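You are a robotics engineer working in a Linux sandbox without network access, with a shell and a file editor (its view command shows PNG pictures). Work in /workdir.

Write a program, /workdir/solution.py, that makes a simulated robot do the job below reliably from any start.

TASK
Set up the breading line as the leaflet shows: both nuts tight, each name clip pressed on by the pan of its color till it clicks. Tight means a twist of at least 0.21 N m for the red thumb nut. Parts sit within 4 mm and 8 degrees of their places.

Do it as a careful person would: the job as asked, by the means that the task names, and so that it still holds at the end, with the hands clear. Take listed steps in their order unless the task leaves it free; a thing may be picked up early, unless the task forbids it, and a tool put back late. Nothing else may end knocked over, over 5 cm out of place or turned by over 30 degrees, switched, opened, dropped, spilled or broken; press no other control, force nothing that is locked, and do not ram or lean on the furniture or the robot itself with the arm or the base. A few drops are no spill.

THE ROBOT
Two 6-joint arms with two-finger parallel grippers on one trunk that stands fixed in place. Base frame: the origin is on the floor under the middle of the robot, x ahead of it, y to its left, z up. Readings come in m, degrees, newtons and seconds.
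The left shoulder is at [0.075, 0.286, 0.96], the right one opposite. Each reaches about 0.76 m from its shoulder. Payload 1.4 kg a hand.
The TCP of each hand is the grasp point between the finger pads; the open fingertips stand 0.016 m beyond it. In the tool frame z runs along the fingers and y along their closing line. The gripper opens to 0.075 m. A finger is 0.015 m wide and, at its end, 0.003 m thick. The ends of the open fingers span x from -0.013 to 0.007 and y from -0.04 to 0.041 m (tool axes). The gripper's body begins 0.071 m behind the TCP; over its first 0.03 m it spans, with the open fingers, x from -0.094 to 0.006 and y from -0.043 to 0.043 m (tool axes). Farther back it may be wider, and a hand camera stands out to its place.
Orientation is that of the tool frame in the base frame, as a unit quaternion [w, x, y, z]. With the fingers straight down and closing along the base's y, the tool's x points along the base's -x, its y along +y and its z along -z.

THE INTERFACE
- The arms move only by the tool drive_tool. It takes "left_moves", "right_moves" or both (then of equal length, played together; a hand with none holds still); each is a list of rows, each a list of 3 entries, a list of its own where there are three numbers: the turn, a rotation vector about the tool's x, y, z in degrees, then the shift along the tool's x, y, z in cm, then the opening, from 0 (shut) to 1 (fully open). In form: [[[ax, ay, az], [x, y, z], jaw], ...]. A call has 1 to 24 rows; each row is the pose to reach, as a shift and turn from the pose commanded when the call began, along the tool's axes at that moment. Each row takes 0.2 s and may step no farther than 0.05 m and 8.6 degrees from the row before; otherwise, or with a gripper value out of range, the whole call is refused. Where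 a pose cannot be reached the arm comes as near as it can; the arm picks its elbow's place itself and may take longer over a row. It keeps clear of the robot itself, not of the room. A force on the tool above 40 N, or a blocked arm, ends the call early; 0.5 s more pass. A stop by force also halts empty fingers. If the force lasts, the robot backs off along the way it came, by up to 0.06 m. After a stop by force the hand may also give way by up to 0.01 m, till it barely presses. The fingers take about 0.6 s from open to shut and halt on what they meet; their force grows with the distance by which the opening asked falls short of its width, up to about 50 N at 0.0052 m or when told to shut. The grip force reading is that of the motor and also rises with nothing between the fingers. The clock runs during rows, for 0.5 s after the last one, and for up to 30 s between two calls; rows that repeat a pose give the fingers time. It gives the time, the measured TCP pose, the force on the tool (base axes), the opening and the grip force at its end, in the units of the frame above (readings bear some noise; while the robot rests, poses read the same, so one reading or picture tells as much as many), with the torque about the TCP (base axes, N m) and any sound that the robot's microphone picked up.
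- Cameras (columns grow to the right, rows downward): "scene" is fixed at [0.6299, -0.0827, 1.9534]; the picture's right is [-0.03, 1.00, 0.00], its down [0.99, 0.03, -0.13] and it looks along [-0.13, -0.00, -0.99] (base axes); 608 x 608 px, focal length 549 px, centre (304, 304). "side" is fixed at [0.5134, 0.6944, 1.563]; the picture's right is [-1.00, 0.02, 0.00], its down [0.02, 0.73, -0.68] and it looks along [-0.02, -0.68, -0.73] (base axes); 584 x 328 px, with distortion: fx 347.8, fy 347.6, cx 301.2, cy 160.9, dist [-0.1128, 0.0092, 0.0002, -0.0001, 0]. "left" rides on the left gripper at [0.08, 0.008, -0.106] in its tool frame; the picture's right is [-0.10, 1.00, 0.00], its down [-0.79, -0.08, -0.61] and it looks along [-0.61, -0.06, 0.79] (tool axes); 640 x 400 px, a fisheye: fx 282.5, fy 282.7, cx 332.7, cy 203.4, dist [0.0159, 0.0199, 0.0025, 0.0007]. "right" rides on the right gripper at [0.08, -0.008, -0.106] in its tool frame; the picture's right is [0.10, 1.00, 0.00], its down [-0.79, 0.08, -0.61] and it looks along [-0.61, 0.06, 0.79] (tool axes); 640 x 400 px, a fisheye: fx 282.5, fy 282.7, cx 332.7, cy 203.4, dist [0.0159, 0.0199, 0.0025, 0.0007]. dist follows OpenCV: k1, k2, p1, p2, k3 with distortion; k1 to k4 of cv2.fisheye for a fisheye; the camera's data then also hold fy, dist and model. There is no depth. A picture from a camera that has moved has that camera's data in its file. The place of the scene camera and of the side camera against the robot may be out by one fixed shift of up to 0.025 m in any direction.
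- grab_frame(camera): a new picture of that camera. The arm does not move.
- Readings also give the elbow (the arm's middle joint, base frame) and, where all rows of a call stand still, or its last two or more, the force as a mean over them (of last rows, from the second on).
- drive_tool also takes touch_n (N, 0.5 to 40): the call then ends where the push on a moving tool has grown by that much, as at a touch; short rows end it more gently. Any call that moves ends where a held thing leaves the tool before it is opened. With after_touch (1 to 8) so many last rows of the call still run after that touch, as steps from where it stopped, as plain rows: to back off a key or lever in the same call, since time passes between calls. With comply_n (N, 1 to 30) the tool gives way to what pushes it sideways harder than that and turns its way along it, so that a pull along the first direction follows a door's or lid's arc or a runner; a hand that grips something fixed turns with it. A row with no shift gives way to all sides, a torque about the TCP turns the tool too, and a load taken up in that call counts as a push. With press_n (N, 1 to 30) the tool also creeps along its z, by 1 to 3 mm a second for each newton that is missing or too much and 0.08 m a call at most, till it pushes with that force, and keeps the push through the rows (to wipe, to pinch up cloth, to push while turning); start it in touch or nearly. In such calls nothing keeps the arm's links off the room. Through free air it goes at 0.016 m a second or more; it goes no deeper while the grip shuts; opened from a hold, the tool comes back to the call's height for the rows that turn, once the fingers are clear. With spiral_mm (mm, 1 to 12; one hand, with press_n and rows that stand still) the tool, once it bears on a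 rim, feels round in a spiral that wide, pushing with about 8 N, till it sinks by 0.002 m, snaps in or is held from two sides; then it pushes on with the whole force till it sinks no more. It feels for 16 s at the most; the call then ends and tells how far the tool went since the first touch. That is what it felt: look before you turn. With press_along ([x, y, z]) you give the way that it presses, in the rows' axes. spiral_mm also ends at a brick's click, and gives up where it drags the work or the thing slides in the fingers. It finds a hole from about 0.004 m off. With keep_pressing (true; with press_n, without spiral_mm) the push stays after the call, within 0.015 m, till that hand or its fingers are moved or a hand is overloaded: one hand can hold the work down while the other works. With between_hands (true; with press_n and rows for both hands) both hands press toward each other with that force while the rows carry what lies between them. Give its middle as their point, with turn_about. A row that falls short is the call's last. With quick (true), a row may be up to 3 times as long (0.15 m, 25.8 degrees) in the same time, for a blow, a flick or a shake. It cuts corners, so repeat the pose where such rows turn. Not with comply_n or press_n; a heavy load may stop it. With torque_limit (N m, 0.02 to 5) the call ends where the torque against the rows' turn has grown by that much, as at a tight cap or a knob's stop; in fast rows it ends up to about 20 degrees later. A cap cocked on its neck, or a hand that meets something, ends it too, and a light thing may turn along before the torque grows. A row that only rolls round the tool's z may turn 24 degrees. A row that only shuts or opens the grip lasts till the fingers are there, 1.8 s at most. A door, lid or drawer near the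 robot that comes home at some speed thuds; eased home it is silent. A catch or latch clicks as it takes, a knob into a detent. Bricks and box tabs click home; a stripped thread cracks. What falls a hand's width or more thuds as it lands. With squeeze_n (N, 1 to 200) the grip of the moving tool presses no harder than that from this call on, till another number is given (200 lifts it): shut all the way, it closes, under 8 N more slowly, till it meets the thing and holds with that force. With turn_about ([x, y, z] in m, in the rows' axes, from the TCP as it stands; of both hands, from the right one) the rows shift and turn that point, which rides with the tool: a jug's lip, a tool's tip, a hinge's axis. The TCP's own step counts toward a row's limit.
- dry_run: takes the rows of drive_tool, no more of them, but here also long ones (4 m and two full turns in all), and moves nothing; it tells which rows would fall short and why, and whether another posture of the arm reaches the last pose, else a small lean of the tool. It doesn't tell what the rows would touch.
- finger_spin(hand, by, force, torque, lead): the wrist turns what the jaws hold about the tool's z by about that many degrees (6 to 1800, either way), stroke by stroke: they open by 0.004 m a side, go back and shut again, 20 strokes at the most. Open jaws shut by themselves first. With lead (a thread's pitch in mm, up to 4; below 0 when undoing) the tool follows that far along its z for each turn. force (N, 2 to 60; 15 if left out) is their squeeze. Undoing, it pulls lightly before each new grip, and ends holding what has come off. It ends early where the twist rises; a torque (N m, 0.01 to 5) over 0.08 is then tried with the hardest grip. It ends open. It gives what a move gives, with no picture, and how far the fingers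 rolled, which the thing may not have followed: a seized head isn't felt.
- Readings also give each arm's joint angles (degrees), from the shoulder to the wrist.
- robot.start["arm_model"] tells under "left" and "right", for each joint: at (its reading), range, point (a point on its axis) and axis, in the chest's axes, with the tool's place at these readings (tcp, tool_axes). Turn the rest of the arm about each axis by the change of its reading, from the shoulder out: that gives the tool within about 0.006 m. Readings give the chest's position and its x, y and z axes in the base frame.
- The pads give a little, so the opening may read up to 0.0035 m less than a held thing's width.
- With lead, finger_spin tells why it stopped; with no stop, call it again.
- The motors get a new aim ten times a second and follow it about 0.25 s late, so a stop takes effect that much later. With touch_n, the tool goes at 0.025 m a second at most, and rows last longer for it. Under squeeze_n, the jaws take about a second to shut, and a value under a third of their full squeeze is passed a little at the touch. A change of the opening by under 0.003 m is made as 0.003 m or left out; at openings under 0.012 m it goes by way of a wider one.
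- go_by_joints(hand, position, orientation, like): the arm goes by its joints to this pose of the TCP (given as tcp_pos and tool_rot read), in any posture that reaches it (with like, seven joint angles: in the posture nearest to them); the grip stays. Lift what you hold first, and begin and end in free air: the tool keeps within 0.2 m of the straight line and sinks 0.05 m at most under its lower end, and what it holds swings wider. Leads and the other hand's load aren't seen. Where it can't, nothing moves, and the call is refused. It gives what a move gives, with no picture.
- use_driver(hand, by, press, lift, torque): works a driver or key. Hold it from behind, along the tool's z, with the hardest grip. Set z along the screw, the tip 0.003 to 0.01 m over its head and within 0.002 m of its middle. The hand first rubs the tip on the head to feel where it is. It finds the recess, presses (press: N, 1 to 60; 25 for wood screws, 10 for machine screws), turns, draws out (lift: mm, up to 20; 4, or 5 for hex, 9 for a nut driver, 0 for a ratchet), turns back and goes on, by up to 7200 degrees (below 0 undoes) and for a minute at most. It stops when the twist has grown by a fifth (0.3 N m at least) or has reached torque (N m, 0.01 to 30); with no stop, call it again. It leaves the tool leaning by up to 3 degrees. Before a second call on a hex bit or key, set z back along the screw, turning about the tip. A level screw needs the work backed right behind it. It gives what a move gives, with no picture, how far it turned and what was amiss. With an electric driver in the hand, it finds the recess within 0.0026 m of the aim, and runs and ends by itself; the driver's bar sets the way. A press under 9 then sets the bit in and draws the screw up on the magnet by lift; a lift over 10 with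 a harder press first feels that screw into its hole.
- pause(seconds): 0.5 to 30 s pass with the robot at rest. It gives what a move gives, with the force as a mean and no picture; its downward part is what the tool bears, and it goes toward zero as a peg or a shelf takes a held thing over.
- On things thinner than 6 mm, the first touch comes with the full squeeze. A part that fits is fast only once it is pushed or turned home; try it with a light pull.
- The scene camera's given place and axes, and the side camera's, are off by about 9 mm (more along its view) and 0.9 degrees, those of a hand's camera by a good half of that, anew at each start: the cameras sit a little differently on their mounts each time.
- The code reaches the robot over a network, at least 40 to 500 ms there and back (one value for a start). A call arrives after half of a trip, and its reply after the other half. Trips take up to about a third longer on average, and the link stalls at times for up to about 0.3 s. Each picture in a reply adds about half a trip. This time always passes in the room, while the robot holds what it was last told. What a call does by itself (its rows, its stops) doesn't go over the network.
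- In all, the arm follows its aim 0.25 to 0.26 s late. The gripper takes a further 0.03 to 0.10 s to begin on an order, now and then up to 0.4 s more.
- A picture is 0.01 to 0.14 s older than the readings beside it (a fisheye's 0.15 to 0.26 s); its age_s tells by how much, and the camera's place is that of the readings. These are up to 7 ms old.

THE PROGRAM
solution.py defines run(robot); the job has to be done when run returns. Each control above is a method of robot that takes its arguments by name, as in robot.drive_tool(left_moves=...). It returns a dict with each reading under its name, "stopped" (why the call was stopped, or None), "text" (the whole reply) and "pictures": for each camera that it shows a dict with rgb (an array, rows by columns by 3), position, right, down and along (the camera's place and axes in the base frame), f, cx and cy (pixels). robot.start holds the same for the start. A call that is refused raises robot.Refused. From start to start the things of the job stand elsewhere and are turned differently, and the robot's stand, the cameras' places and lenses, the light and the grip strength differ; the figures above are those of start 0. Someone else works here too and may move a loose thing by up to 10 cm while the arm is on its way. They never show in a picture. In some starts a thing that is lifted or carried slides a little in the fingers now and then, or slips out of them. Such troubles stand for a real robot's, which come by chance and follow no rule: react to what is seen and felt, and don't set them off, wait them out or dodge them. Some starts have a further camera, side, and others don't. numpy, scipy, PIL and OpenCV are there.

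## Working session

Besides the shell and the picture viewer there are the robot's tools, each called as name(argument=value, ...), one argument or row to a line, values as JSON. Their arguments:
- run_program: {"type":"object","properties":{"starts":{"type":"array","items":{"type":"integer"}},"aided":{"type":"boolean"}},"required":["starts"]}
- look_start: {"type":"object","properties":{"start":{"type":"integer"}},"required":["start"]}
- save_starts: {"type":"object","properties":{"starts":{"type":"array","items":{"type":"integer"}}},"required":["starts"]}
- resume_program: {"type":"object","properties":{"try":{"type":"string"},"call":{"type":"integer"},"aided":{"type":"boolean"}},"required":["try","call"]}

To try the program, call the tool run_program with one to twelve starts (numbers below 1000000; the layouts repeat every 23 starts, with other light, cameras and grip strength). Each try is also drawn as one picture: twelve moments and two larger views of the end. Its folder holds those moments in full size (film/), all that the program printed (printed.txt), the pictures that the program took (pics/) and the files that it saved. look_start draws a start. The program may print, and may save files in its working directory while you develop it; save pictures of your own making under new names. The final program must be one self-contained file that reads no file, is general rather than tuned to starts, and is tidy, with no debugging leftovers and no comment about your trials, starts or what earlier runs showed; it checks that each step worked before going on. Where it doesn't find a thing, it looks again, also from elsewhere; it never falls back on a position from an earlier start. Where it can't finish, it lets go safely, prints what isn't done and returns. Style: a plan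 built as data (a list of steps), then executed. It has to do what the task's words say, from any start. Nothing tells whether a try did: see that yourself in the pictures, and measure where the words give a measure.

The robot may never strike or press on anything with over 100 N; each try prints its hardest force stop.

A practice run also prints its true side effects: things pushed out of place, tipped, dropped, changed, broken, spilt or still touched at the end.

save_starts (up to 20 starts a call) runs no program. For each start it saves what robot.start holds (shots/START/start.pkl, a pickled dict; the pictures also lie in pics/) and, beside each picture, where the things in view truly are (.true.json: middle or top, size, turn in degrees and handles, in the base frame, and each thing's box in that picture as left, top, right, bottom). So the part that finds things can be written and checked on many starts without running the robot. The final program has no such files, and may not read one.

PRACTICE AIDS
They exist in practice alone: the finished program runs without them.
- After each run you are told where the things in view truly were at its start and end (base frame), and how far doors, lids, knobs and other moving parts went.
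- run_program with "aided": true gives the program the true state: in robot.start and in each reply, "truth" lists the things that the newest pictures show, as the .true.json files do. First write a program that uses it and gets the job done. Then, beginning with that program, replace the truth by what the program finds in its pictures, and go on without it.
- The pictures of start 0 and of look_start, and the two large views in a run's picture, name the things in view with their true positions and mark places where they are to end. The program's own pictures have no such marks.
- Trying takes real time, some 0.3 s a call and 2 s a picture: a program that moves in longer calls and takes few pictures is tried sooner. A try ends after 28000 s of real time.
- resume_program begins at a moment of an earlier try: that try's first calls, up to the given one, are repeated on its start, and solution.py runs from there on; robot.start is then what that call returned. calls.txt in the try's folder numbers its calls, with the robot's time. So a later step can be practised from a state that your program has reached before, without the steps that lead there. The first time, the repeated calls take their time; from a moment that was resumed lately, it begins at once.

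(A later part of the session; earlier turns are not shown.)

View /workdir/v/a.png

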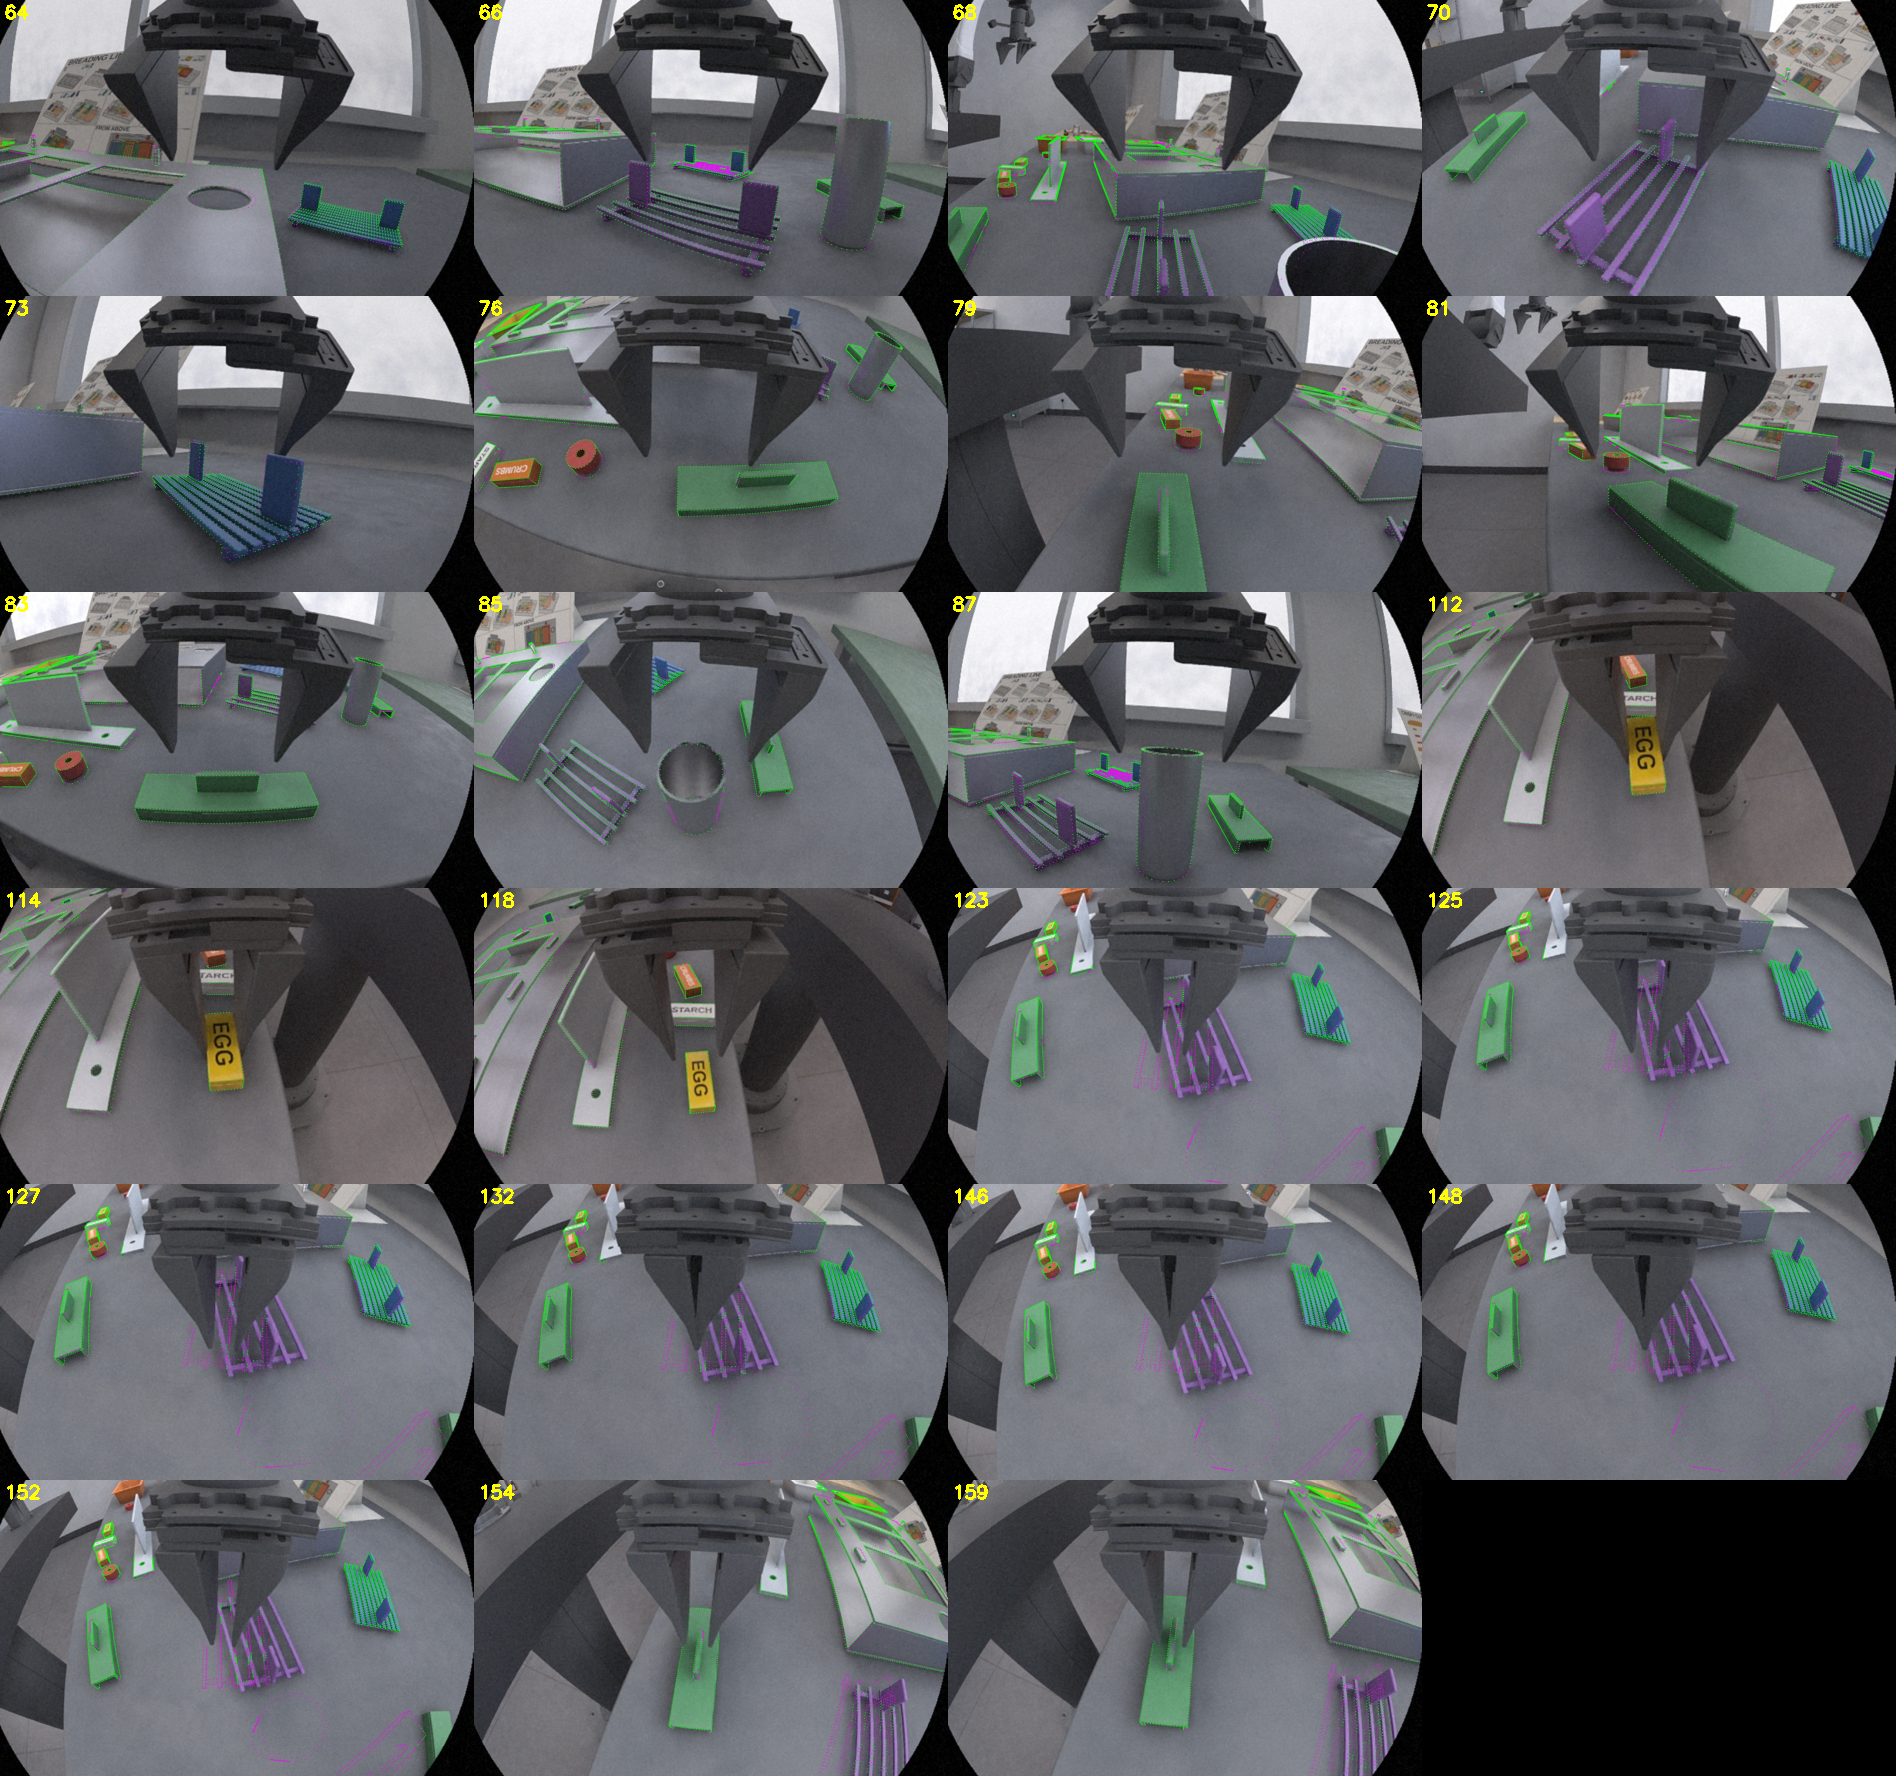

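```bash
cd /workdir && wc -l src/*.py dev/*.py && cat src/a_geo.py src/b_shapes.py src/c_kin.py
```

```text
   88 src/a_geo.py
   98 src/b_shapes.py
   54 src/c_kin.py
  197 src/d_view.py
   49 src/e_gripper.py
  187 src/f_arm.py
  106 src/g_parts.py
   99 src/h_find.py
   67 src/i_world.py
   41 src/j_terrain.py
   34 src/k_choose.py
   78 src/l_handle.py
   15 dev/cam.py
   46 dev/dims.py
   22 dev/e1.py
   10 dev/e2.py
   18 dev/e3.py
   31 dev/e4.py
   12 dev/e5.py
   26 dev/e6.py
   57 dev/env.py
   69 dev/fingerfit.py
   13 dev/fits.py
   10 dev/jl.py
   18 dev/kin.py
   19 dev/layouts.py
    9 dev/mk.py
   44 dev/models.py
   25 dev/offline.py
   14 dev/plot.py
   15 dev/t_find.py
   22 dev/t_look.py
   67 dev/wrap.py
   39 dev/xlib.py
 1699 total
"""Sets up the breading line as its leaflet shows, with two soft arms and their cameras."""
import itertools

import cv2
import numpy as np
from scipy.spatial.transform import Rotation

MM = 0.001
DEG = np.pi / 180
TABLE = 0.74
EX, EY, EZ = np.eye(3)


# ---------------------------------------------------------------- geometry

def turn(vector):
    """The rotation matrix of a rotation vector in radians."""
    return cv2.Rodrigues(np.asarray(vector, float))[0]


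def turn_vector(matrix):
    return Rotation.from_matrix(matrix).as_rotvec()


def rot_x(degrees):
    return turn(EX * degrees * DEG)


def rot_y(degrees):
    return turn(EY * degrees * DEG)


def rot_z(degrees):
    return turn(EZ * degrees * DEG)


def pose(position=(0, 0, 0), rotation=np.eye(3)):
    matrix = np.eye(4)
    matrix[:3, :3], matrix[:3, 3] = rotation, position
    return matrix


def flat_pose(x, y, yaw, z=TABLE):
    return pose((x, y, z), rot_z(yaw))


def inverse(matrix):
    return pose(-matrix[:3, :3].T @ matrix[:3, 3], matrix[:3, :3].T)


def apply(matrix, points):
    return np.asarray(points, float) @ matrix[:3, :3].T + matrix[:3, 3]


def nudge(matrix, step):
    """The pose shifted by step[:3] and turned about its own origin by step[3:], in outer axes."""
    return pose(matrix[:3, 3] + step[:3], turn(step[3:]) @ matrix[:3, :3])


def raised(matrix, height):
    return pose(matrix[:3, 3] + EZ * height, matrix[:3, :3])


def gap(target, start):
    """The step that nudges start onto target."""
    return np.r_[target[:3, 3] - start[:3, 3], turn_vector(target[:3, :3] @ start[:3, :3].T)]


def yaw_of(matrix):
    return np.arctan2(matrix[1, 0], matrix[0, 0]) / DEG


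def tilt_of(matrix):
    return np.arccos(np.clip(matrix[2, 2], -1, 1)) / DEG


def wrap(degrees, period=360):
    return (degrees + period / 2) % period - period / 2


def length(vector):
    return np.linalg.norm(vector, axis=-1)


def unit(vector):
    return vector / (length(vector)[..., None] + 1e-12)


# ---------------------------------------------------------------- shapes of the parts

def ring(x, y, z, radius, count=32):
    angle = np.linspace(0, 2 * np.pi, count + 1)
    return np.c_[x + radius * np.cos(angle), y + radius * np.sin(angle), np.full(count + 1, z)]


def rounded(half_x, half_y, z, radius):
    """The four straight sides of a rectangle with rounded corners."""
    sides = [[(s * half_x, radius - half_y, z), (s * half_x, half_y - radius, z)] for s in (-1, 1)]
    return sides + [[(radius - half_x, s * half_y, z), (half_x - radius, s * half_y, z)] for s in (-1, 1)]


class Shape:
    """A rigid thing, given in mm: boxes (x0, x1, y0, y1, z0, z1) whose edges show, upright posts
    (x, y, radius, z0, z1), further lines, and blocks that only hide what lies behind them."""

    def __init__(self, boxes=(), posts=(), lines=(), blocks=(), spacing=2.0):
        self.posts = np.reshape(posts, (-1, 5)) * MM
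        solids = np.reshape(list(boxes) + list(blocks), (-1, 3, 2)) * MM
        self.low, self.high = solids[:, :, 0], solids[:, :, 1]
        self.spacing = spacing * MM
        edges = [self._box_edges(box) for box in solids[:len(boxes)]]
        rims = [ring(x, y, z, radius) for x, y, radius, *ends in posts for z in ends]
        for line in list(lines) + rims:
            line = np.array(line) * MM
            edges += [self._samples(a, b) for a, b in zip(line, line[1:])]
        self.points = np.vstack([points for points, _ in edges])
        self.steps = np.vstack([steps for _, steps in edges])
        self.bounds = np.array([self.points.min(0), self.points.max(0)])

    def _samples(self, start, end):
        count = max(1, round(float(length(end - start)) / self.spacing))
        step = (end - start) / count
        return start + np.outer(np.arange(count) + 0.5, step), np.tile(step, (count, 1))

    def _box_edges(self, box):
        """Samples of a box's edges, without those that lie flush with or inside other boxes."""
        points, steps = [], []
        for axis, side_a, side_b in itertools.product(range(3), (0, 1), (0, 1)):
            a, b = (axis + 1) % 3, (axis + 2) % 3
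            ends = np.zeros((2, 3))
            ends[:, axis], ends[:, a], ends[:, b] = box[axis], box[a, side_a], box[b, side_b]
            along, step = self._samples(*ends)
            filled = sum(self.distance(along + 1e-4 * (i * np.eye(3)[a] + j * np.eye(3)[b])) < 0
                         for i in (-1, 1) for j in (-1, 1))
            points.append(along[filled == 1])
            steps.append(step[filled == 1])
        return np.vstack(points), np.vstack(steps)

    def distance(self, points):
        """The distance of points from the solid, below zero inside it."""
        points = points[:, None]
        beyond = np.maximum(self.low - points, points - self.high)
        x, y, radius, bottom, top = self.posts.T
        radial = np.hypot(points[..., 0] - x, points[..., 1] - y) - radius
        axial = np.maximum(bottom - points[..., 2], points[..., 2] - top)
        parts = [length(np.maximum(b, 0)) + np.minimum(b.max(-1), 0)
                 for b in (beyond, np.stack([radial, axial], -1))]
        return np.hstack(parts).min(1)

    def edges(self, eye):
        """Edge samples and their steps, with the outlines of the posts as seen from eye."""
        points, steps = [self.points], [self.steps]
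        for x, y, radius, bottom, top in self.posts:
            toward = eye[:2] - (x, y)
            spread = np.arccos(min(1.0, radius / length(toward)))
            for angle in np.arctan2(toward[1], toward[0]) + np.array([-spread, spread]):
                foot = np.array([x + radius * np.cos(angle), y + radius * np.sin(angle), bottom])
                along, step = self._samples(foot, foot + EZ * (top - bottom))
                points.append(along)
                steps.append(step)
        return np.vstack(points), np.vstack(steps)

    def hides(self, eye, points, margin=-0.2 * MM):
        """Whether the solid, grown by margin, lies between eye and each of the points."""
        rays = points - eye
        rays[np.abs(rays) < 1e-9] = 1e-9
        hidden = np.zeros(len(points), bool)
        near = np.flatnonzero(crosses(eye, rays, self.bounds[:1] - 0.01, self.bounds[1:] + 0.01)[:, 0])
        rays = rays[near]
        hit = crosses(eye, rays, self.low - margin, self.high + margin).any(1)
        for x, y, radius, bottom, top in self.posts:
            spans = np.clip((np.array([[bottom - margin], [top + margin]]) - eye[2]) / rays[:, 2], 0, 1)
            first, last = spans.min(0), spans.max(0)
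            offset = eye[:2] - (x, y)
            closest = np.clip(-(rays[:, :2] @ offset) / (rays[:, :2] ** 2).sum(1), first, last)
            hit |= (last > first) & (length(offset + closest[:, None] * rays[:, :2]) < radius + margin)
        hidden[near] = hit
        return hidden


def crosses(eye, rays, low, high):
    """For each ray from eye and each box, whether the ray enters the box before its own end."""
    a, b = (low - eye) / rays[:, None], (high - eye) / rays[:, None]
    return np.maximum(np.minimum(a, b).max(-1), 0) < np.minimum(np.maximum(a, b).min(-1), 1)


# ---------------------------------------------------------------- kinematics of one arm

SIDE = {"left": 1.0, "right": -1.0}
FOOT = np.array([0.06, 0.3, 0.96])
UPPER_ARM, FOREARM, WRIST = 0.264, np.array([-0.06, 0, 0.245]), 0.074
HAND = np.array([0.044, 0, 0.1663])
JOINT_RANGE = np.array([[-148, 173], [-88, 118], [2, 175], [-88, 88], [2, 178], [-118, 118]], float)
FINGERS_DOWN = np.diag([-1.0, 1.0, -1.0])


def joint_frames(hand, joints):
    """The tool's pose at these joint angles, with a point on each joint's axis and that axis."""
    side = SIDE[hand]
    links = [(FOOT * (1, side, 1), -side * EZ), (0.02 * EX, EY), (UPPER_ARM * EZ, EY),
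             (FOREARM, EY), (WRIST * EZ, -side * EX), (0 * EZ, -side * EZ)]
    point, rotation, points, axes = np.zeros(3), np.eye(3), [], []
    for (offset, axis), angle in zip(links, np.asarray(joints) - (0, 0, 0, 0, 90, 0)):
        point = point + rotation @ offset
        points.append(point)
        axes.append(rotation @ axis)
        rotation = rotation @ turn(axis * angle * DEG)
    return pose(point + rotation @ HAND, rotation), np.array(points), np.array(axes)


def forward(hand, joints):
    return joint_frames(hand, joints)[0]


def tool_jacobian(hand, joints):
    """The tool's shift and turn for one degree of each joint."""
    tool, points, axes = joint_frames(hand, joints)
    return np.hstack([np.cross(axes, tool[:3, 3] - points), axes]).T * DEG


def backward(hand, tool):
    """The joint angles for tool poses (one or many), and how much of the arm's length is to spare."""
    side, rotation = SIDE[hand], tool[..., :3, :3]
    x, y, z = np.moveaxis(tool[..., :3, 3] - rotation @ HAND - FOOT * (1, side, 1), -1, 0)
    swing = np.arctan2(y, x)
    cos, sin = np.cos(swing)[..., None], np.sin(swing)[..., None]
    ahead = cos * rotation[..., 0, :] + sin * rotation[..., 1, :]
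    across = cos * rotation[..., 1, :] - sin * rotation[..., 0, :]
    pitch = np.arctan2(ahead[..., 2], rotation[..., 2, 2]) % (2 * np.pi)
    out, up = np.hypot(x, y) - 0.02 - WRIST * np.sin(pitch), z - WRIST * np.cos(pitch)
    span, forearm = np.hypot(out, up), length(FOREARM)
    bend = np.arccos(np.clip((span ** 2 - UPPER_ARM ** 2 - forearm ** 2) / (2 * UPPER_ARM * forearm), -1, 1))
    shoulder = np.arctan2(out, up) - np.arctan2(forearm * np.sin(bend), UPPER_ARM + forearm * np.cos(bend))
    elbow = bend + np.arctan2(-FOREARM[0], FOREARM[2])
    joints = [-side * swing, shoulder, elbow, pitch - shoulder - elbow,
              np.pi / 2 + side * np.arcsin(np.clip(across[..., 2], -1, 1)),
              -side * np.arctan2(across[..., 0], across[..., 1])]
    return np.stack(joints, -1) / DEG, UPPER_ARM + forearm - span
```

```bash
cd /workdir && cat src/d_view.py src/e_gripper.py
```

```text
# ---------------------------------------------------------------- pictures and fitting shapes to them

EDGE_CONTRAST = 3.0


class View:
    """One picture with its camera's lens and stated pose."""

    def __init__(self, picture):
        self.rgb = np.ascontiguousarray(picture["rgb"])
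        u, _, vt = np.linalg.svd(np.array([picture["right"], picture["down"], picture["along"]]).T)
        self.stated = pose(picture["position"], u @ vt)
        self.focal = np.array([picture["f"], picture.get("fy", picture["f"])])
        self.centre = np.array([picture["cx"], picture["cy"]])
        self.dist = picture.get("dist")
        self.fisheye = picture.get("model") == "fisheye"
        self.smooth = cv2.GaussianBlur(self.rgb.astype(np.float32), (0, 0), 0.6)
        self.usable = np.zeros(self.rgb.shape[:2], np.uint8)
        self.usable[3:-3, 3:-3] = 1
        if self.fisheye:
            lit = (cv2.blur(self.smooth.max(-1), (5, 5)) > 14).astype(np.uint8)
            self.usable &= cv2.erode(lit, np.ones((7, 7), np.uint8))

    def project(self, points):
        """The pixels of points given in the camera's axes."""
        plane, depth = points[..., :2], points[..., 2:]
        if self.fisheye:
            radius = length(plane)[..., None] + 1e-12
            angle = np.arctan2(radius, depth)
            plane = plane / radius * angle * np.polyval([*self.dist[3::-1], 1], np.minimum(angle, 1.6) ** 2)
        else:
            plane = plane / np.maximum(depth, 1e-3)
            if self.dist is not None:
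                square = np.minimum((plane ** 2).sum(-1, keepdims=True), 2.0)
                plane = plane * (1 + square * (self.dist[0] + square * self.dist[1]))
        return self.centre + self.focal * plane

    def shows(self, pixels):
        height, width = self.usable.shape
        column, row = np.clip(pixels + 0.5, 0, (width - 1, height - 1)).astype(int).T
        return self.usable[row, column].T > 0

    def sample(self, pixels):
        pixels = pixels.astype(np.float32)
        return cv2.remap(self.smooth, pixels[..., 0], pixels[..., 1], cv2.INTER_CUBIC,
                         borderMode=cv2.BORDER_REPLICATE)

    def from_above(self, camera, grid):
        """The picture's colours at a grid of points, and where it shows them."""
        points = apply(inverse(camera), grid)
        pixels = self.project(points)
        return self.sample(pixels), self.shows(pixels) & (points[..., 2] > 0)

    def edge_profiles(self, pixels, normals, reach):
        """Offsets along each normal, and the strength (0 to 1) of an edge across it at each offset."""
        offsets = np.arange(-reach - 1, reach + 1.1, 0.5)
        line = pixels[:, None] + offsets[None, :, None] * normals[:, None]
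        along = (normals[:, ::-1] * (1, -1))[:, None]
        colour = sum(self.sample(line + k * along) for k in (-2, -1, 0, 1, 2)) / 5
        slope = length(colour[:, 4:] - colour[:, :-4]) + length(colour[:, 3:-1] - colour[:, 1:-3])
        contrast = slope / np.sqrt(colour[:, 2:-2].mean(-1).clip(0) + 20)
        return offsets[2:-2], contrast ** 2 / (contrast ** 2 + EDGE_CONTRAST ** 2)


class Body:
    """A shape at a pose, with the doubt about that pose. It may ride on another body or on the camera."""

    def __init__(self, name, shape, at, spread, carrier=None):
        self.name, self.shape, self.pose, self.carrier = name, shape, at, carrier
        self.cov = np.diag(np.square(spread)) if np.ndim(spread) == 1 else spread
        self.seen = self.matched = 0.0

    @property
    def agreement(self):
        return self.matched / max(self.seen, 1e-6)


def spread(shift, height, tilt, yaw):
    """Standard deviations of a pose, from mm and degrees."""
    return np.array([shift * MM, shift * MM, height * MM, tilt * DEG, tilt * DEG, yaw * DEG])


class Fit:
    """Moves a camera and bodies, within their covariances, till the bodies' edges lie on the picture's."""

    def __init__(self, view, camera, camera_cov, bodies):
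        self.view, self.bodies = view, bodies
        self.starts = [camera] + [body.pose for body in bodies]
        names = ["camera"] + [body.name for body in bodies]
        self.carriers = np.array([names.index(body.carrier) if body.carrier else -1 for body in bodies])
        self.prior = np.zeros((6 * len(self.starts),) * 2)
        for k, cov in enumerate([camera_cov] + [body.cov for body in bodies]):
            self.prior[6 * k:6 * k + 6, 6 * k:6 * k + 6] = cov + 1e-14 * np.eye(6)
        self.stiffness = np.linalg.inv(self.prior)
        self.state = np.zeros(len(self.prior))
        self.cov = self.prior
        self.camera = camera

    def poses(self, state):
        poses = [nudge(start, step) for start, step in zip(self.starts, state.reshape(-1, 6))]
        return poses[0], [at if k < 0 else poses[k] @ inverse(self.starts[k]) @ at
                          for k, at in zip(self.carriers, poses[1:])]

    def choose_samples(self):
        """Keeps the edge samples that nothing hides."""
        camera, poses = self.poses(self.state)
        eye, into_camera = camera[:3, 3], inverse(camera)
        edges = [body.shape.edges(apply(inverse(at), eye)) for body, at in zip(self.bodies, poses)]
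        owner = np.concatenate([np.full(len(points), k) for k, (points, _) in enumerate(edges)])
        world = np.vstack([apply(at, points) for at, (points, _) in zip(poses, edges)])
        keep = np.flatnonzero(self.view.shows(self.view.project(apply(into_camera, world))))
        for body, at in zip(self.bodies, poses):
            keep = keep[~body.shape.hides(apply(inverse(at), eye), apply(inverse(at), world[keep]))]
        self.owner = owner[keep]
        self.points = np.vstack([points for points, _ in edges])[keep]
        self.steps = np.vstack([steps for _, steps in edges])[keep]

    def linearise(self, state):
        """The samples' pixels, normals and weights, and how the state moves them along the normals."""
        camera, poses = self.poses(state)
        at = np.array(poses)[self.owner]
        arm = np.einsum("nij,nj->ni", at[:, :3, :3], self.points)
        sight = arm + at[:, :3, 3] - camera[:3, 3]
        pixels = self.view.project(sight @ camera[:3, :3])
        slopes = np.stack([self.view.project((sight + 1e-5 * axis) @ camera[:3, :3]) - pixels
                           for axis in np.eye(3)], -1) / 1e-5
        along = np.einsum("nij,njk,nk->ni", slopes, at[:, :3, :3], self.steps)
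        normals = unit(along[:, ::-1] * (1, -1))
        push = np.einsum("ni,nij->nj", normals, slopes)
        jacobian = np.zeros((len(pixels), len(poses) + 1, 6))
        jacobian[np.arange(len(pixels)), self.owner + 1] = np.c_[push, np.cross(arm, push)]
        jacobian[:, 0] = -np.c_[push, np.cross(sight, push)]
        for k in set(self.carriers) - {-1}:
            riding = self.carriers[self.owner] == k
            lever = sight[riding] + camera[:3, 3] - [camera, *poses][k][:3, 3]
            jacobian[riding, k] += np.c_[push[riding], np.cross(lever, push[riding])]
        return pixels, normals, np.minimum(length(along) / 5, 1.0), jacobian.reshape(len(pixels), -1)

    def search(self, draws=3000, best=5):
        """The most promising of many states drawn from the prior."""
        pixels, normals, weight, jacobian = self.linearise(self.state)
        random = np.random.default_rng(0)
        pick = random.random(len(weight)) < weight * 500 / weight.sum()
        pixels, normals, jacobian = pixels[pick], normals[pick], jacobian[pick]
        white = random.standard_normal((draws, len(self.state))) * random.uniform(0.3, 1.3, (draws, 1))
        states = white @ np.linalg.cholesky(self.prior).T
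        shifts = states @ jacobian.T
        reach = int(np.clip(np.percentile(np.abs(shifts), 99), 6, 70))
        _, strength = self.view.edge_profiles(pixels, normals, reach)
        width = 1 + 2 * max(2, reach // 4)
        strength = cv2.blur(cv2.dilate(strength, np.ones((1, width), np.uint8)), (width, 1))
        index = np.clip((shifts + reach) * 2 + 0.5, 0, 4 * reach).astype(int)
        return states[np.argsort(-strength[np.arange(len(pixels)), index].sum(1))[:best]]

    def settle(self, state, widths):
        """Pulls the samples onto nearby edges, from ever nearer by. Gives the state and its score."""
        for width in widths:
            pixels, normals, weight, jacobian = self.linearise(state)
            offsets, strength = self.view.edge_profiles(pixels, normals, int(2 * width + 2))
            before, middle, after = strength[:, :-2], strength[:, 1:-1], strength[:, 2:]
            peaks = middle * ((middle > before) & (middle >= after))
            places = offsets[1:-1] + 0.25 * ((after - before) / (2 * middle - before - after + 1e-6)).clip(-1, 1)
            for _ in range(3):
                pull = peaks * np.exp(-0.5 * (places / width) ** 2)
                total = pull.sum(1)
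                miss = (pull * places).sum(1) / (total + 1e-9)
                trust = weight * total / (total + 0.3) / max(width, 0.8) ** 2
                normal = (jacobian.T * trust) @ jacobian + self.stiffness
                step = np.linalg.solve(normal, jacobian.T @ (trust * miss) - self.stiffness @ state)
                state = state + step
                places = places - (jacobian @ step)[:, None]
        self.cov, self.weight = np.linalg.inv(normal), weight
        self.match = (peaks * np.exp(-0.5 * places ** 2)).max(1)
        return state, weight @ self.match - 0.25 * state @ self.stiffness @ state

    def solve(self, search=False):
        """Does the fit and writes the results to self.camera and the bodies."""
        self.choose_samples()
        if len(self.owner) >= 10:
            tries = [self.settle(self.state, (4, 2.5, 1.5))]
            if search:
                tries += [self.settle(state, (6, 4, 2.5, 1.5)) for state in self.search()]
            self.state = max(tries, key=lambda outcome: outcome[1])[0]
            self.choose_samples()
        for body in self.bodies:
            body.seen = body.matched = 0.0
        self.score = 0.0
        if len(self.owner) >= 10:
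            self.state, self.score = self.settle(self.state, (2, 1.4, 1.0, 0.8))
            self.camera, poses = self.poses(self.state)
            for k, (body, at) in enumerate(zip(self.bodies, poses)):
                own = self.owner == k
                body.pose, body.cov = at, self.cov[6 * k + 6:6 * k + 12, 6 * k + 6:6 * k + 12]
                body.seen, body.matched = self.weight[own].sum(), self.weight[own] @ self.match[own]
        return self


# ---------------------------------------------------------------- the gripper's own shape (tool axes)

FULL_OPENING = 0.075
FINGERTIP = 0.016
FINGER_FRONT = 6.8
# Cuts through a finger in mm: z, x of its back edge, y of its inner and its outer face from the pad.
FINGER_CUTS = np.array([[16, -5.6, -0.3, 2.8], [-10, -30, 1.1, 7.2], [-30, -46.2, 2.1, 15.6],
                        [-50, -85, 3.1, 24], [-66, -94, 3.1, 25]])
PALM = [(-94, 7), (-44, 44), (-101, -60)]
WRIST_BOX = [(-76, -12), (-32, 32), (-200, -101)]
CAMERA_STALK = [(0, 80), (-12, 12), (-125, -100)]


def finger_point(x, y, z, side, opening):
    return x, side * (y + opening / 2 / MM), z


def finger_edges(opening):
    """The edges of both fingers that the hand's own camera sees."""
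    outer = [(6.4, y, z) for z, _, _, y in FINGER_CUTS[:4]]
    inner = [(7, 3.1, -50), (6, -0.3, 16)] + [(x, y, z) for z, x, y, _ in FINGER_CUTS[:3]]
    end = [(6.7, 0.4, 16), (6.7, 2.2, 16)]
    return Shape(lines=[[finger_point(*point, side, opening) for point in line]
                        for side in (-1, 1) for line in (outer, inner, end)], spacing=1.5)


def gripper_pieces(opening):
    """The corners of convex pieces that make up the fingers and the palm."""
    pieces = [[finger_point(x, y, z, side, opening)
               for z, back, *faces in pair for x in (FINGER_FRONT, back) for y in faces]
              for side in (-1, 1) for pair in zip(FINGER_CUTS, FINGER_CUTS[1:])]
    return np.array(pieces + [list(itertools.product(*box)) for box in (PALM, WRIST_BOX)]) * MM


def fill(corners, count):
    """A grid of points through a piece with eight corners."""
    share = np.linspace([1, 0], [0, 1], count)
    return np.einsum("ai,bj,ck,ijkx->abcx", share, share, share, corners.reshape(2, 2, 2, 3)).reshape(-1, 3)


def mask_gripper(view, mount, opening):
    """Marks what the hand's own gripper covers in its camera's picture."""
    covered = np.zeros_like(view.usable)
    for corners in gripper_pieces(opening):
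        pixels = view.project(apply(inverse(mount), fill(corners, 4)))
        cv2.fillConvexPoly(covered, cv2.convexHull(pixels.round().astype(np.int32)), 1)
    view.usable &= 1 - cv2.dilate(covered, np.ones((7, 7), np.uint8))
```

```bash
cd /workdir && cat src/f_arm.py
```

```text
# ---------------------------------------------------------------- one arm

FRICTION = np.array([0.5, 1.35, 0.8, 0.65, 0.55, 0.8])
DROOP = np.array([0, -0.3, -0.15, 0, 0, 0])
# What is unknown of an arm: six joint offsets, its foot's shift, and how shoulder and elbow sag.
ARM_DOUBT = np.array([2, 1.5, 1.5, 2, 2, 3.5, 0.015, 0.015, 0.003, 0.7, 0.7])
JOINT_PLAY = np.array([0.15, 0.15, 0.15, 0.3, 0.3, 0.4])
USABLE = JOINT_RANGE + [[3, -3], [3, -3], [17, -3], [2, -2], [3, -3], [2, -2]]
SCATTER = np.array([0.12, 0.25, 0.25, 0.25, 0.15, 0.15])
LOOSE, SNUG = spread(7, 7, 4, 4), spread(1, 2, 1.5, 1.2)
PARKED = np.array([-75, 0, 85, 80, 90, 0.0])


class Trouble(Exception):
    """A step did not go as meant."""


def sag(joints, errors):
    upper = np.sin(joints[..., 1:2] * DEG)
    fore = np.sin((joints[..., 1:2] + joints[..., 2:3] - 14) * DEG)
    return errors[9] * (upper + fore) / 2 * np.eye(6)[1] + errors[10] * fore * np.eye(6)[2]


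def evenly(start, end):
    """The readings along an even turn of all joints."""
    return np.linspace(start, end, int(np.abs((end - start) * (1.5, 1.5, 1.2, 1, 1, 0.8)).max() / 5.5) + 2)


class Arm:
    """Knows where its tool truly is, and moves it in spite of soft, sticking joints."""

    def __init__(self, robot, hand):
        self.robot, self.hand = robot, hand
        self.read(robot.start)
        self.stated_mount = inverse(forward(hand, self.joints)) @ View(robot.start["pictures"][hand]).stated
        self.mount = self.stated_mount
        self.errors, self.error_cov = np.zeros(len(ARM_DOUBT)), np.diag(ARM_DOUBT ** 2)
        self.residual = np.zeros(6)
        self.bias, self.band = DROOP, FRICTION
        self.command, self.jaw = self.joints, FULL_OPENING
        self.load = None

    def read(self, reply):
        w, x, y, z = reply[self.hand + "_tool_rot"]
        tool = pose(reply[self.hand + "_tcp_pos"], Rotation.from_quat([x, y, z, w]).as_matrix())
        self.joints = self.sharpened(np.delete(reply[self.hand + "_joint angles"], 2), tool)
        self.opening = reply[self.hand + "_opening"]
        self.reply = reply

    def sharpened(self, joints, tool):
        """Rounded joint readings, made finer by the tool's pose that was read with them."""
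        weights = 1 / spread(0.06, 0.06, 0.05, 0.05)
        slopes = tool_jacobian(self.hand, joints) * weights[:, None]
        miss = weights * gap(tool, forward(self.hand, joints))
        return joints + np.linalg.solve(slopes.T @ slopes + np.eye(6) / 0.05 ** 2, slopes.T @ miss)

    # Between readings and true poses.

    def modelled(self, joints, errors):
        tool = forward(self.hand, joints + errors[:6] + sag(joints, errors))
        return pose(tool[:3, 3] + errors[6:9], tool[:3, :3])

    def tool_at(self, joints):
        return nudge(self.modelled(joints, self.errors), self.residual)

    @property
    def tool(self):
        return self.tool_at(self.joints)

    def joints_for(self, tools):
        """The readings that put the tool truly at these poses, and the arm's length to spare."""
        tools = np.array(tools)
        tools[..., :3, 3] -= self.residual[:3] + self.errors[6:9]
        tools[..., :3, :3] = turn(-self.residual[3:]) @ tools[..., :3, :3]
        joints, spare = backward(self.hand, tools)
        joints = joints - self.errors[:6]
        return joints - sag(joints - sag(joints, self.errors), self.errors), spare

    def picture(self):
        """A new picture of the hand's camera, with the joint readings that go with it."""
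        view = View(self.robot.grab_frame(camera=self.hand)["pictures"][self.hand])
        self.joints = self.sharpened(self.joints, view.stated @ inverse(self.stated_mount))
        return view

    def camera_belief(self):
        """The camera's likely pose, its covariance, and how the arm's errors move it."""
        camera = self.modelled(self.joints, self.errors) @ self.mount
        slopes = np.array([gap(self.modelled(self.joints, self.errors + 1e-4 * step) @ self.mount, camera)
                           for step in np.eye(len(self.errors))]).T / 1e-4
        play = slopes[:, :6] * JOINT_PLAY
        cov = slopes @ self.error_cov @ slopes.T + play @ play.T + np.diag(spread(0.7, 0.7, 0.1, 0.1) ** 2)
        return camera, cov, slopes

    def learn_camera(self, found, found_cov):
        """Takes in where a picture showed the camera to be."""
        camera, cov, slopes = self.camera_belief()
        gain = self.error_cov @ slopes.T @ np.linalg.inv(cov)
        self.errors = self.errors + gain @ gap(found, camera)
        self.error_cov = self.error_cov - gain @ (cov - found_cov) @ gain.T + np.diag((ARM_DOUBT / 60) ** 2)
        self.residual = gap(found @ inverse(self.mount), self.modelled(self.joints, self.errors))

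    def find_mount(self):
        """Finds the camera's true place on the hand from the fingers' outline. Gives how well it fits."""
        view, along = self.picture(), self.stated_mount[:3, 2]
        cov = np.diag(spread(3.5, 3.5, 0.4, 0.4) ** 2)
        cov[:3, :3] += np.outer(along, along) * (9 * MM) ** 2
        fingers = Body("fingers", finger_edges(self.opening), np.eye(4), np.zeros(6))
        fit = Fit(view, self.stated_mount, cov, [fingers]).solve(search=True)
        return fit.camera, fingers.agreement

    # Moving.

    def send(self, commands, hold=0, **options):
        """Plays joint commands as rows, in as many calls as it takes."""
        rows, before = [], self.command
        for command in commands:
            step = gap(forward(self.hand, command), forward(self.hand, before))
            count = int(max(length(step[:3]) / 0.04, length(step[3:]) / DEG / 7)) + 1
            rows += list(np.linspace(before, command, count + 1)[1:])
            before = command
        rows += [before] * hold
        for first in range(0, len(rows), 24):
            batch, origin = rows[first:first + 24], inverse(forward(self.hand, self.command))
            steps = [origin @ forward(self.hand, row) for row in batch]
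            moves = [[(turn_vector(step[:3, :3]) / DEG).tolist(), (step[:3, 3] * 100).tolist(),
                      float(np.clip(self.jaw / FULL_OPENING, 0, 1))] for step in steps]
            self.read(self.robot.drive_tool(**{self.hand + "_moves": moves}, **options))
            self.command = batch[-1]
            if self.reply["stopped"]:
                reason = self.reply["stopped"]
                self.resync()
                raise Trouble(f"the {self.hand} arm was stopped: {reason}")

    def resync(self):
        """Sets the arm's command to where the arm is."""
        tool, self.command = forward(self.hand, self.joints), self.joints
        x, y, z, w = Rotation.from_matrix(tool[:3, :3]).as_quat().tolist()
        self.read(self.robot.go_by_joints(hand=self.hand, position=tool[:3, 3].tolist(), orientation=[w, x, y, z]))

    def follow(self, path, hold=3, free=True, **options):
        """Moves through joint readings, leading each joint by as much as its friction holds it back."""
        start = rest = self.joints
        commands, heading = [], np.zeros(6)
        for joints in np.clip(path, *USABLE.T):
            moving = np.abs(joints - rest) > 0.05
            heading, rest = np.where(moving, np.sign(joints - rest), heading), np.where(moving, joints, rest)
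            commands.append(rest + self.bias + heading * self.band)
        self.send(commands + commands[-1:] * hold + [rest + self.bias] * free, **options)
        if free:
            stuck = np.abs(self.joints - start) < np.minimum(0.08, 0.4 * np.abs(rest - start))
            short = np.abs(heading) * (rest - self.joints) + 0.2 * FRICTION * heading * stuck
            self.bias = self.bias + 0.45 * short
            self.band = np.clip(self.band + 0.25 * heading * short, 0.3 * FRICTION, 1.7 * FRICTION)

    def straight(self, start, end, step=0.015):
        """The readings along a straight line between two true poses."""
        way = gap(end, start)
        count = int(max(length(way[:3]) / step, length(way[3:]) / DEG / 5)) + 1
        return np.clip(self.joints_for([nudge(start, way * k / count) for k in range(count + 1)])[0], *USABLE.T)

    def swing(self, joints):
        self.follow(evenly(self.joints, joints)[1:])

    def line(self, tool, step=0.015, **options):
        self.follow(self.straight(self.tool, tool, step)[1:], **options)

    def settle(self, tool, tolerance=SNUG, tries=8):
        """Moves to a true pose and corrects, with the joints best fit for it, till it is within tolerance."""
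        if length(gap(tool, self.tool) / LOOSE) > 1:
            self.line(tool)
        for _ in range(tries):
            miss = gap(tool, self.tool) / tolerance
            if length(miss) < 1:
                return True
            slopes, choices = tool_jacobian(self.hand, self.joints) / tolerance[:, None], []
            for used in list(itertools.product((0, 1), repeat=6))[1:]:
                step = np.linalg.solve((slopes * used).T @ (slopes * used) + 0.01 * np.eye(6), (slopes * used).T @ miss)
                choices.append((length(miss - slopes @ step) ** 2 + 0.5 * np.sum((slopes * used * SCATTER) ** 2), step))
            step = min(choices, key=lambda choice: choice[0])[1]
            self.follow([self.joints + step / 2, self.joints + step], hold=2)
        return length(gap(tool, self.tool) / tolerance) < 1

    def grip(self, opening, **options):
        self.jaw = opening
        self.send([self.command], hold=4, **options)
```

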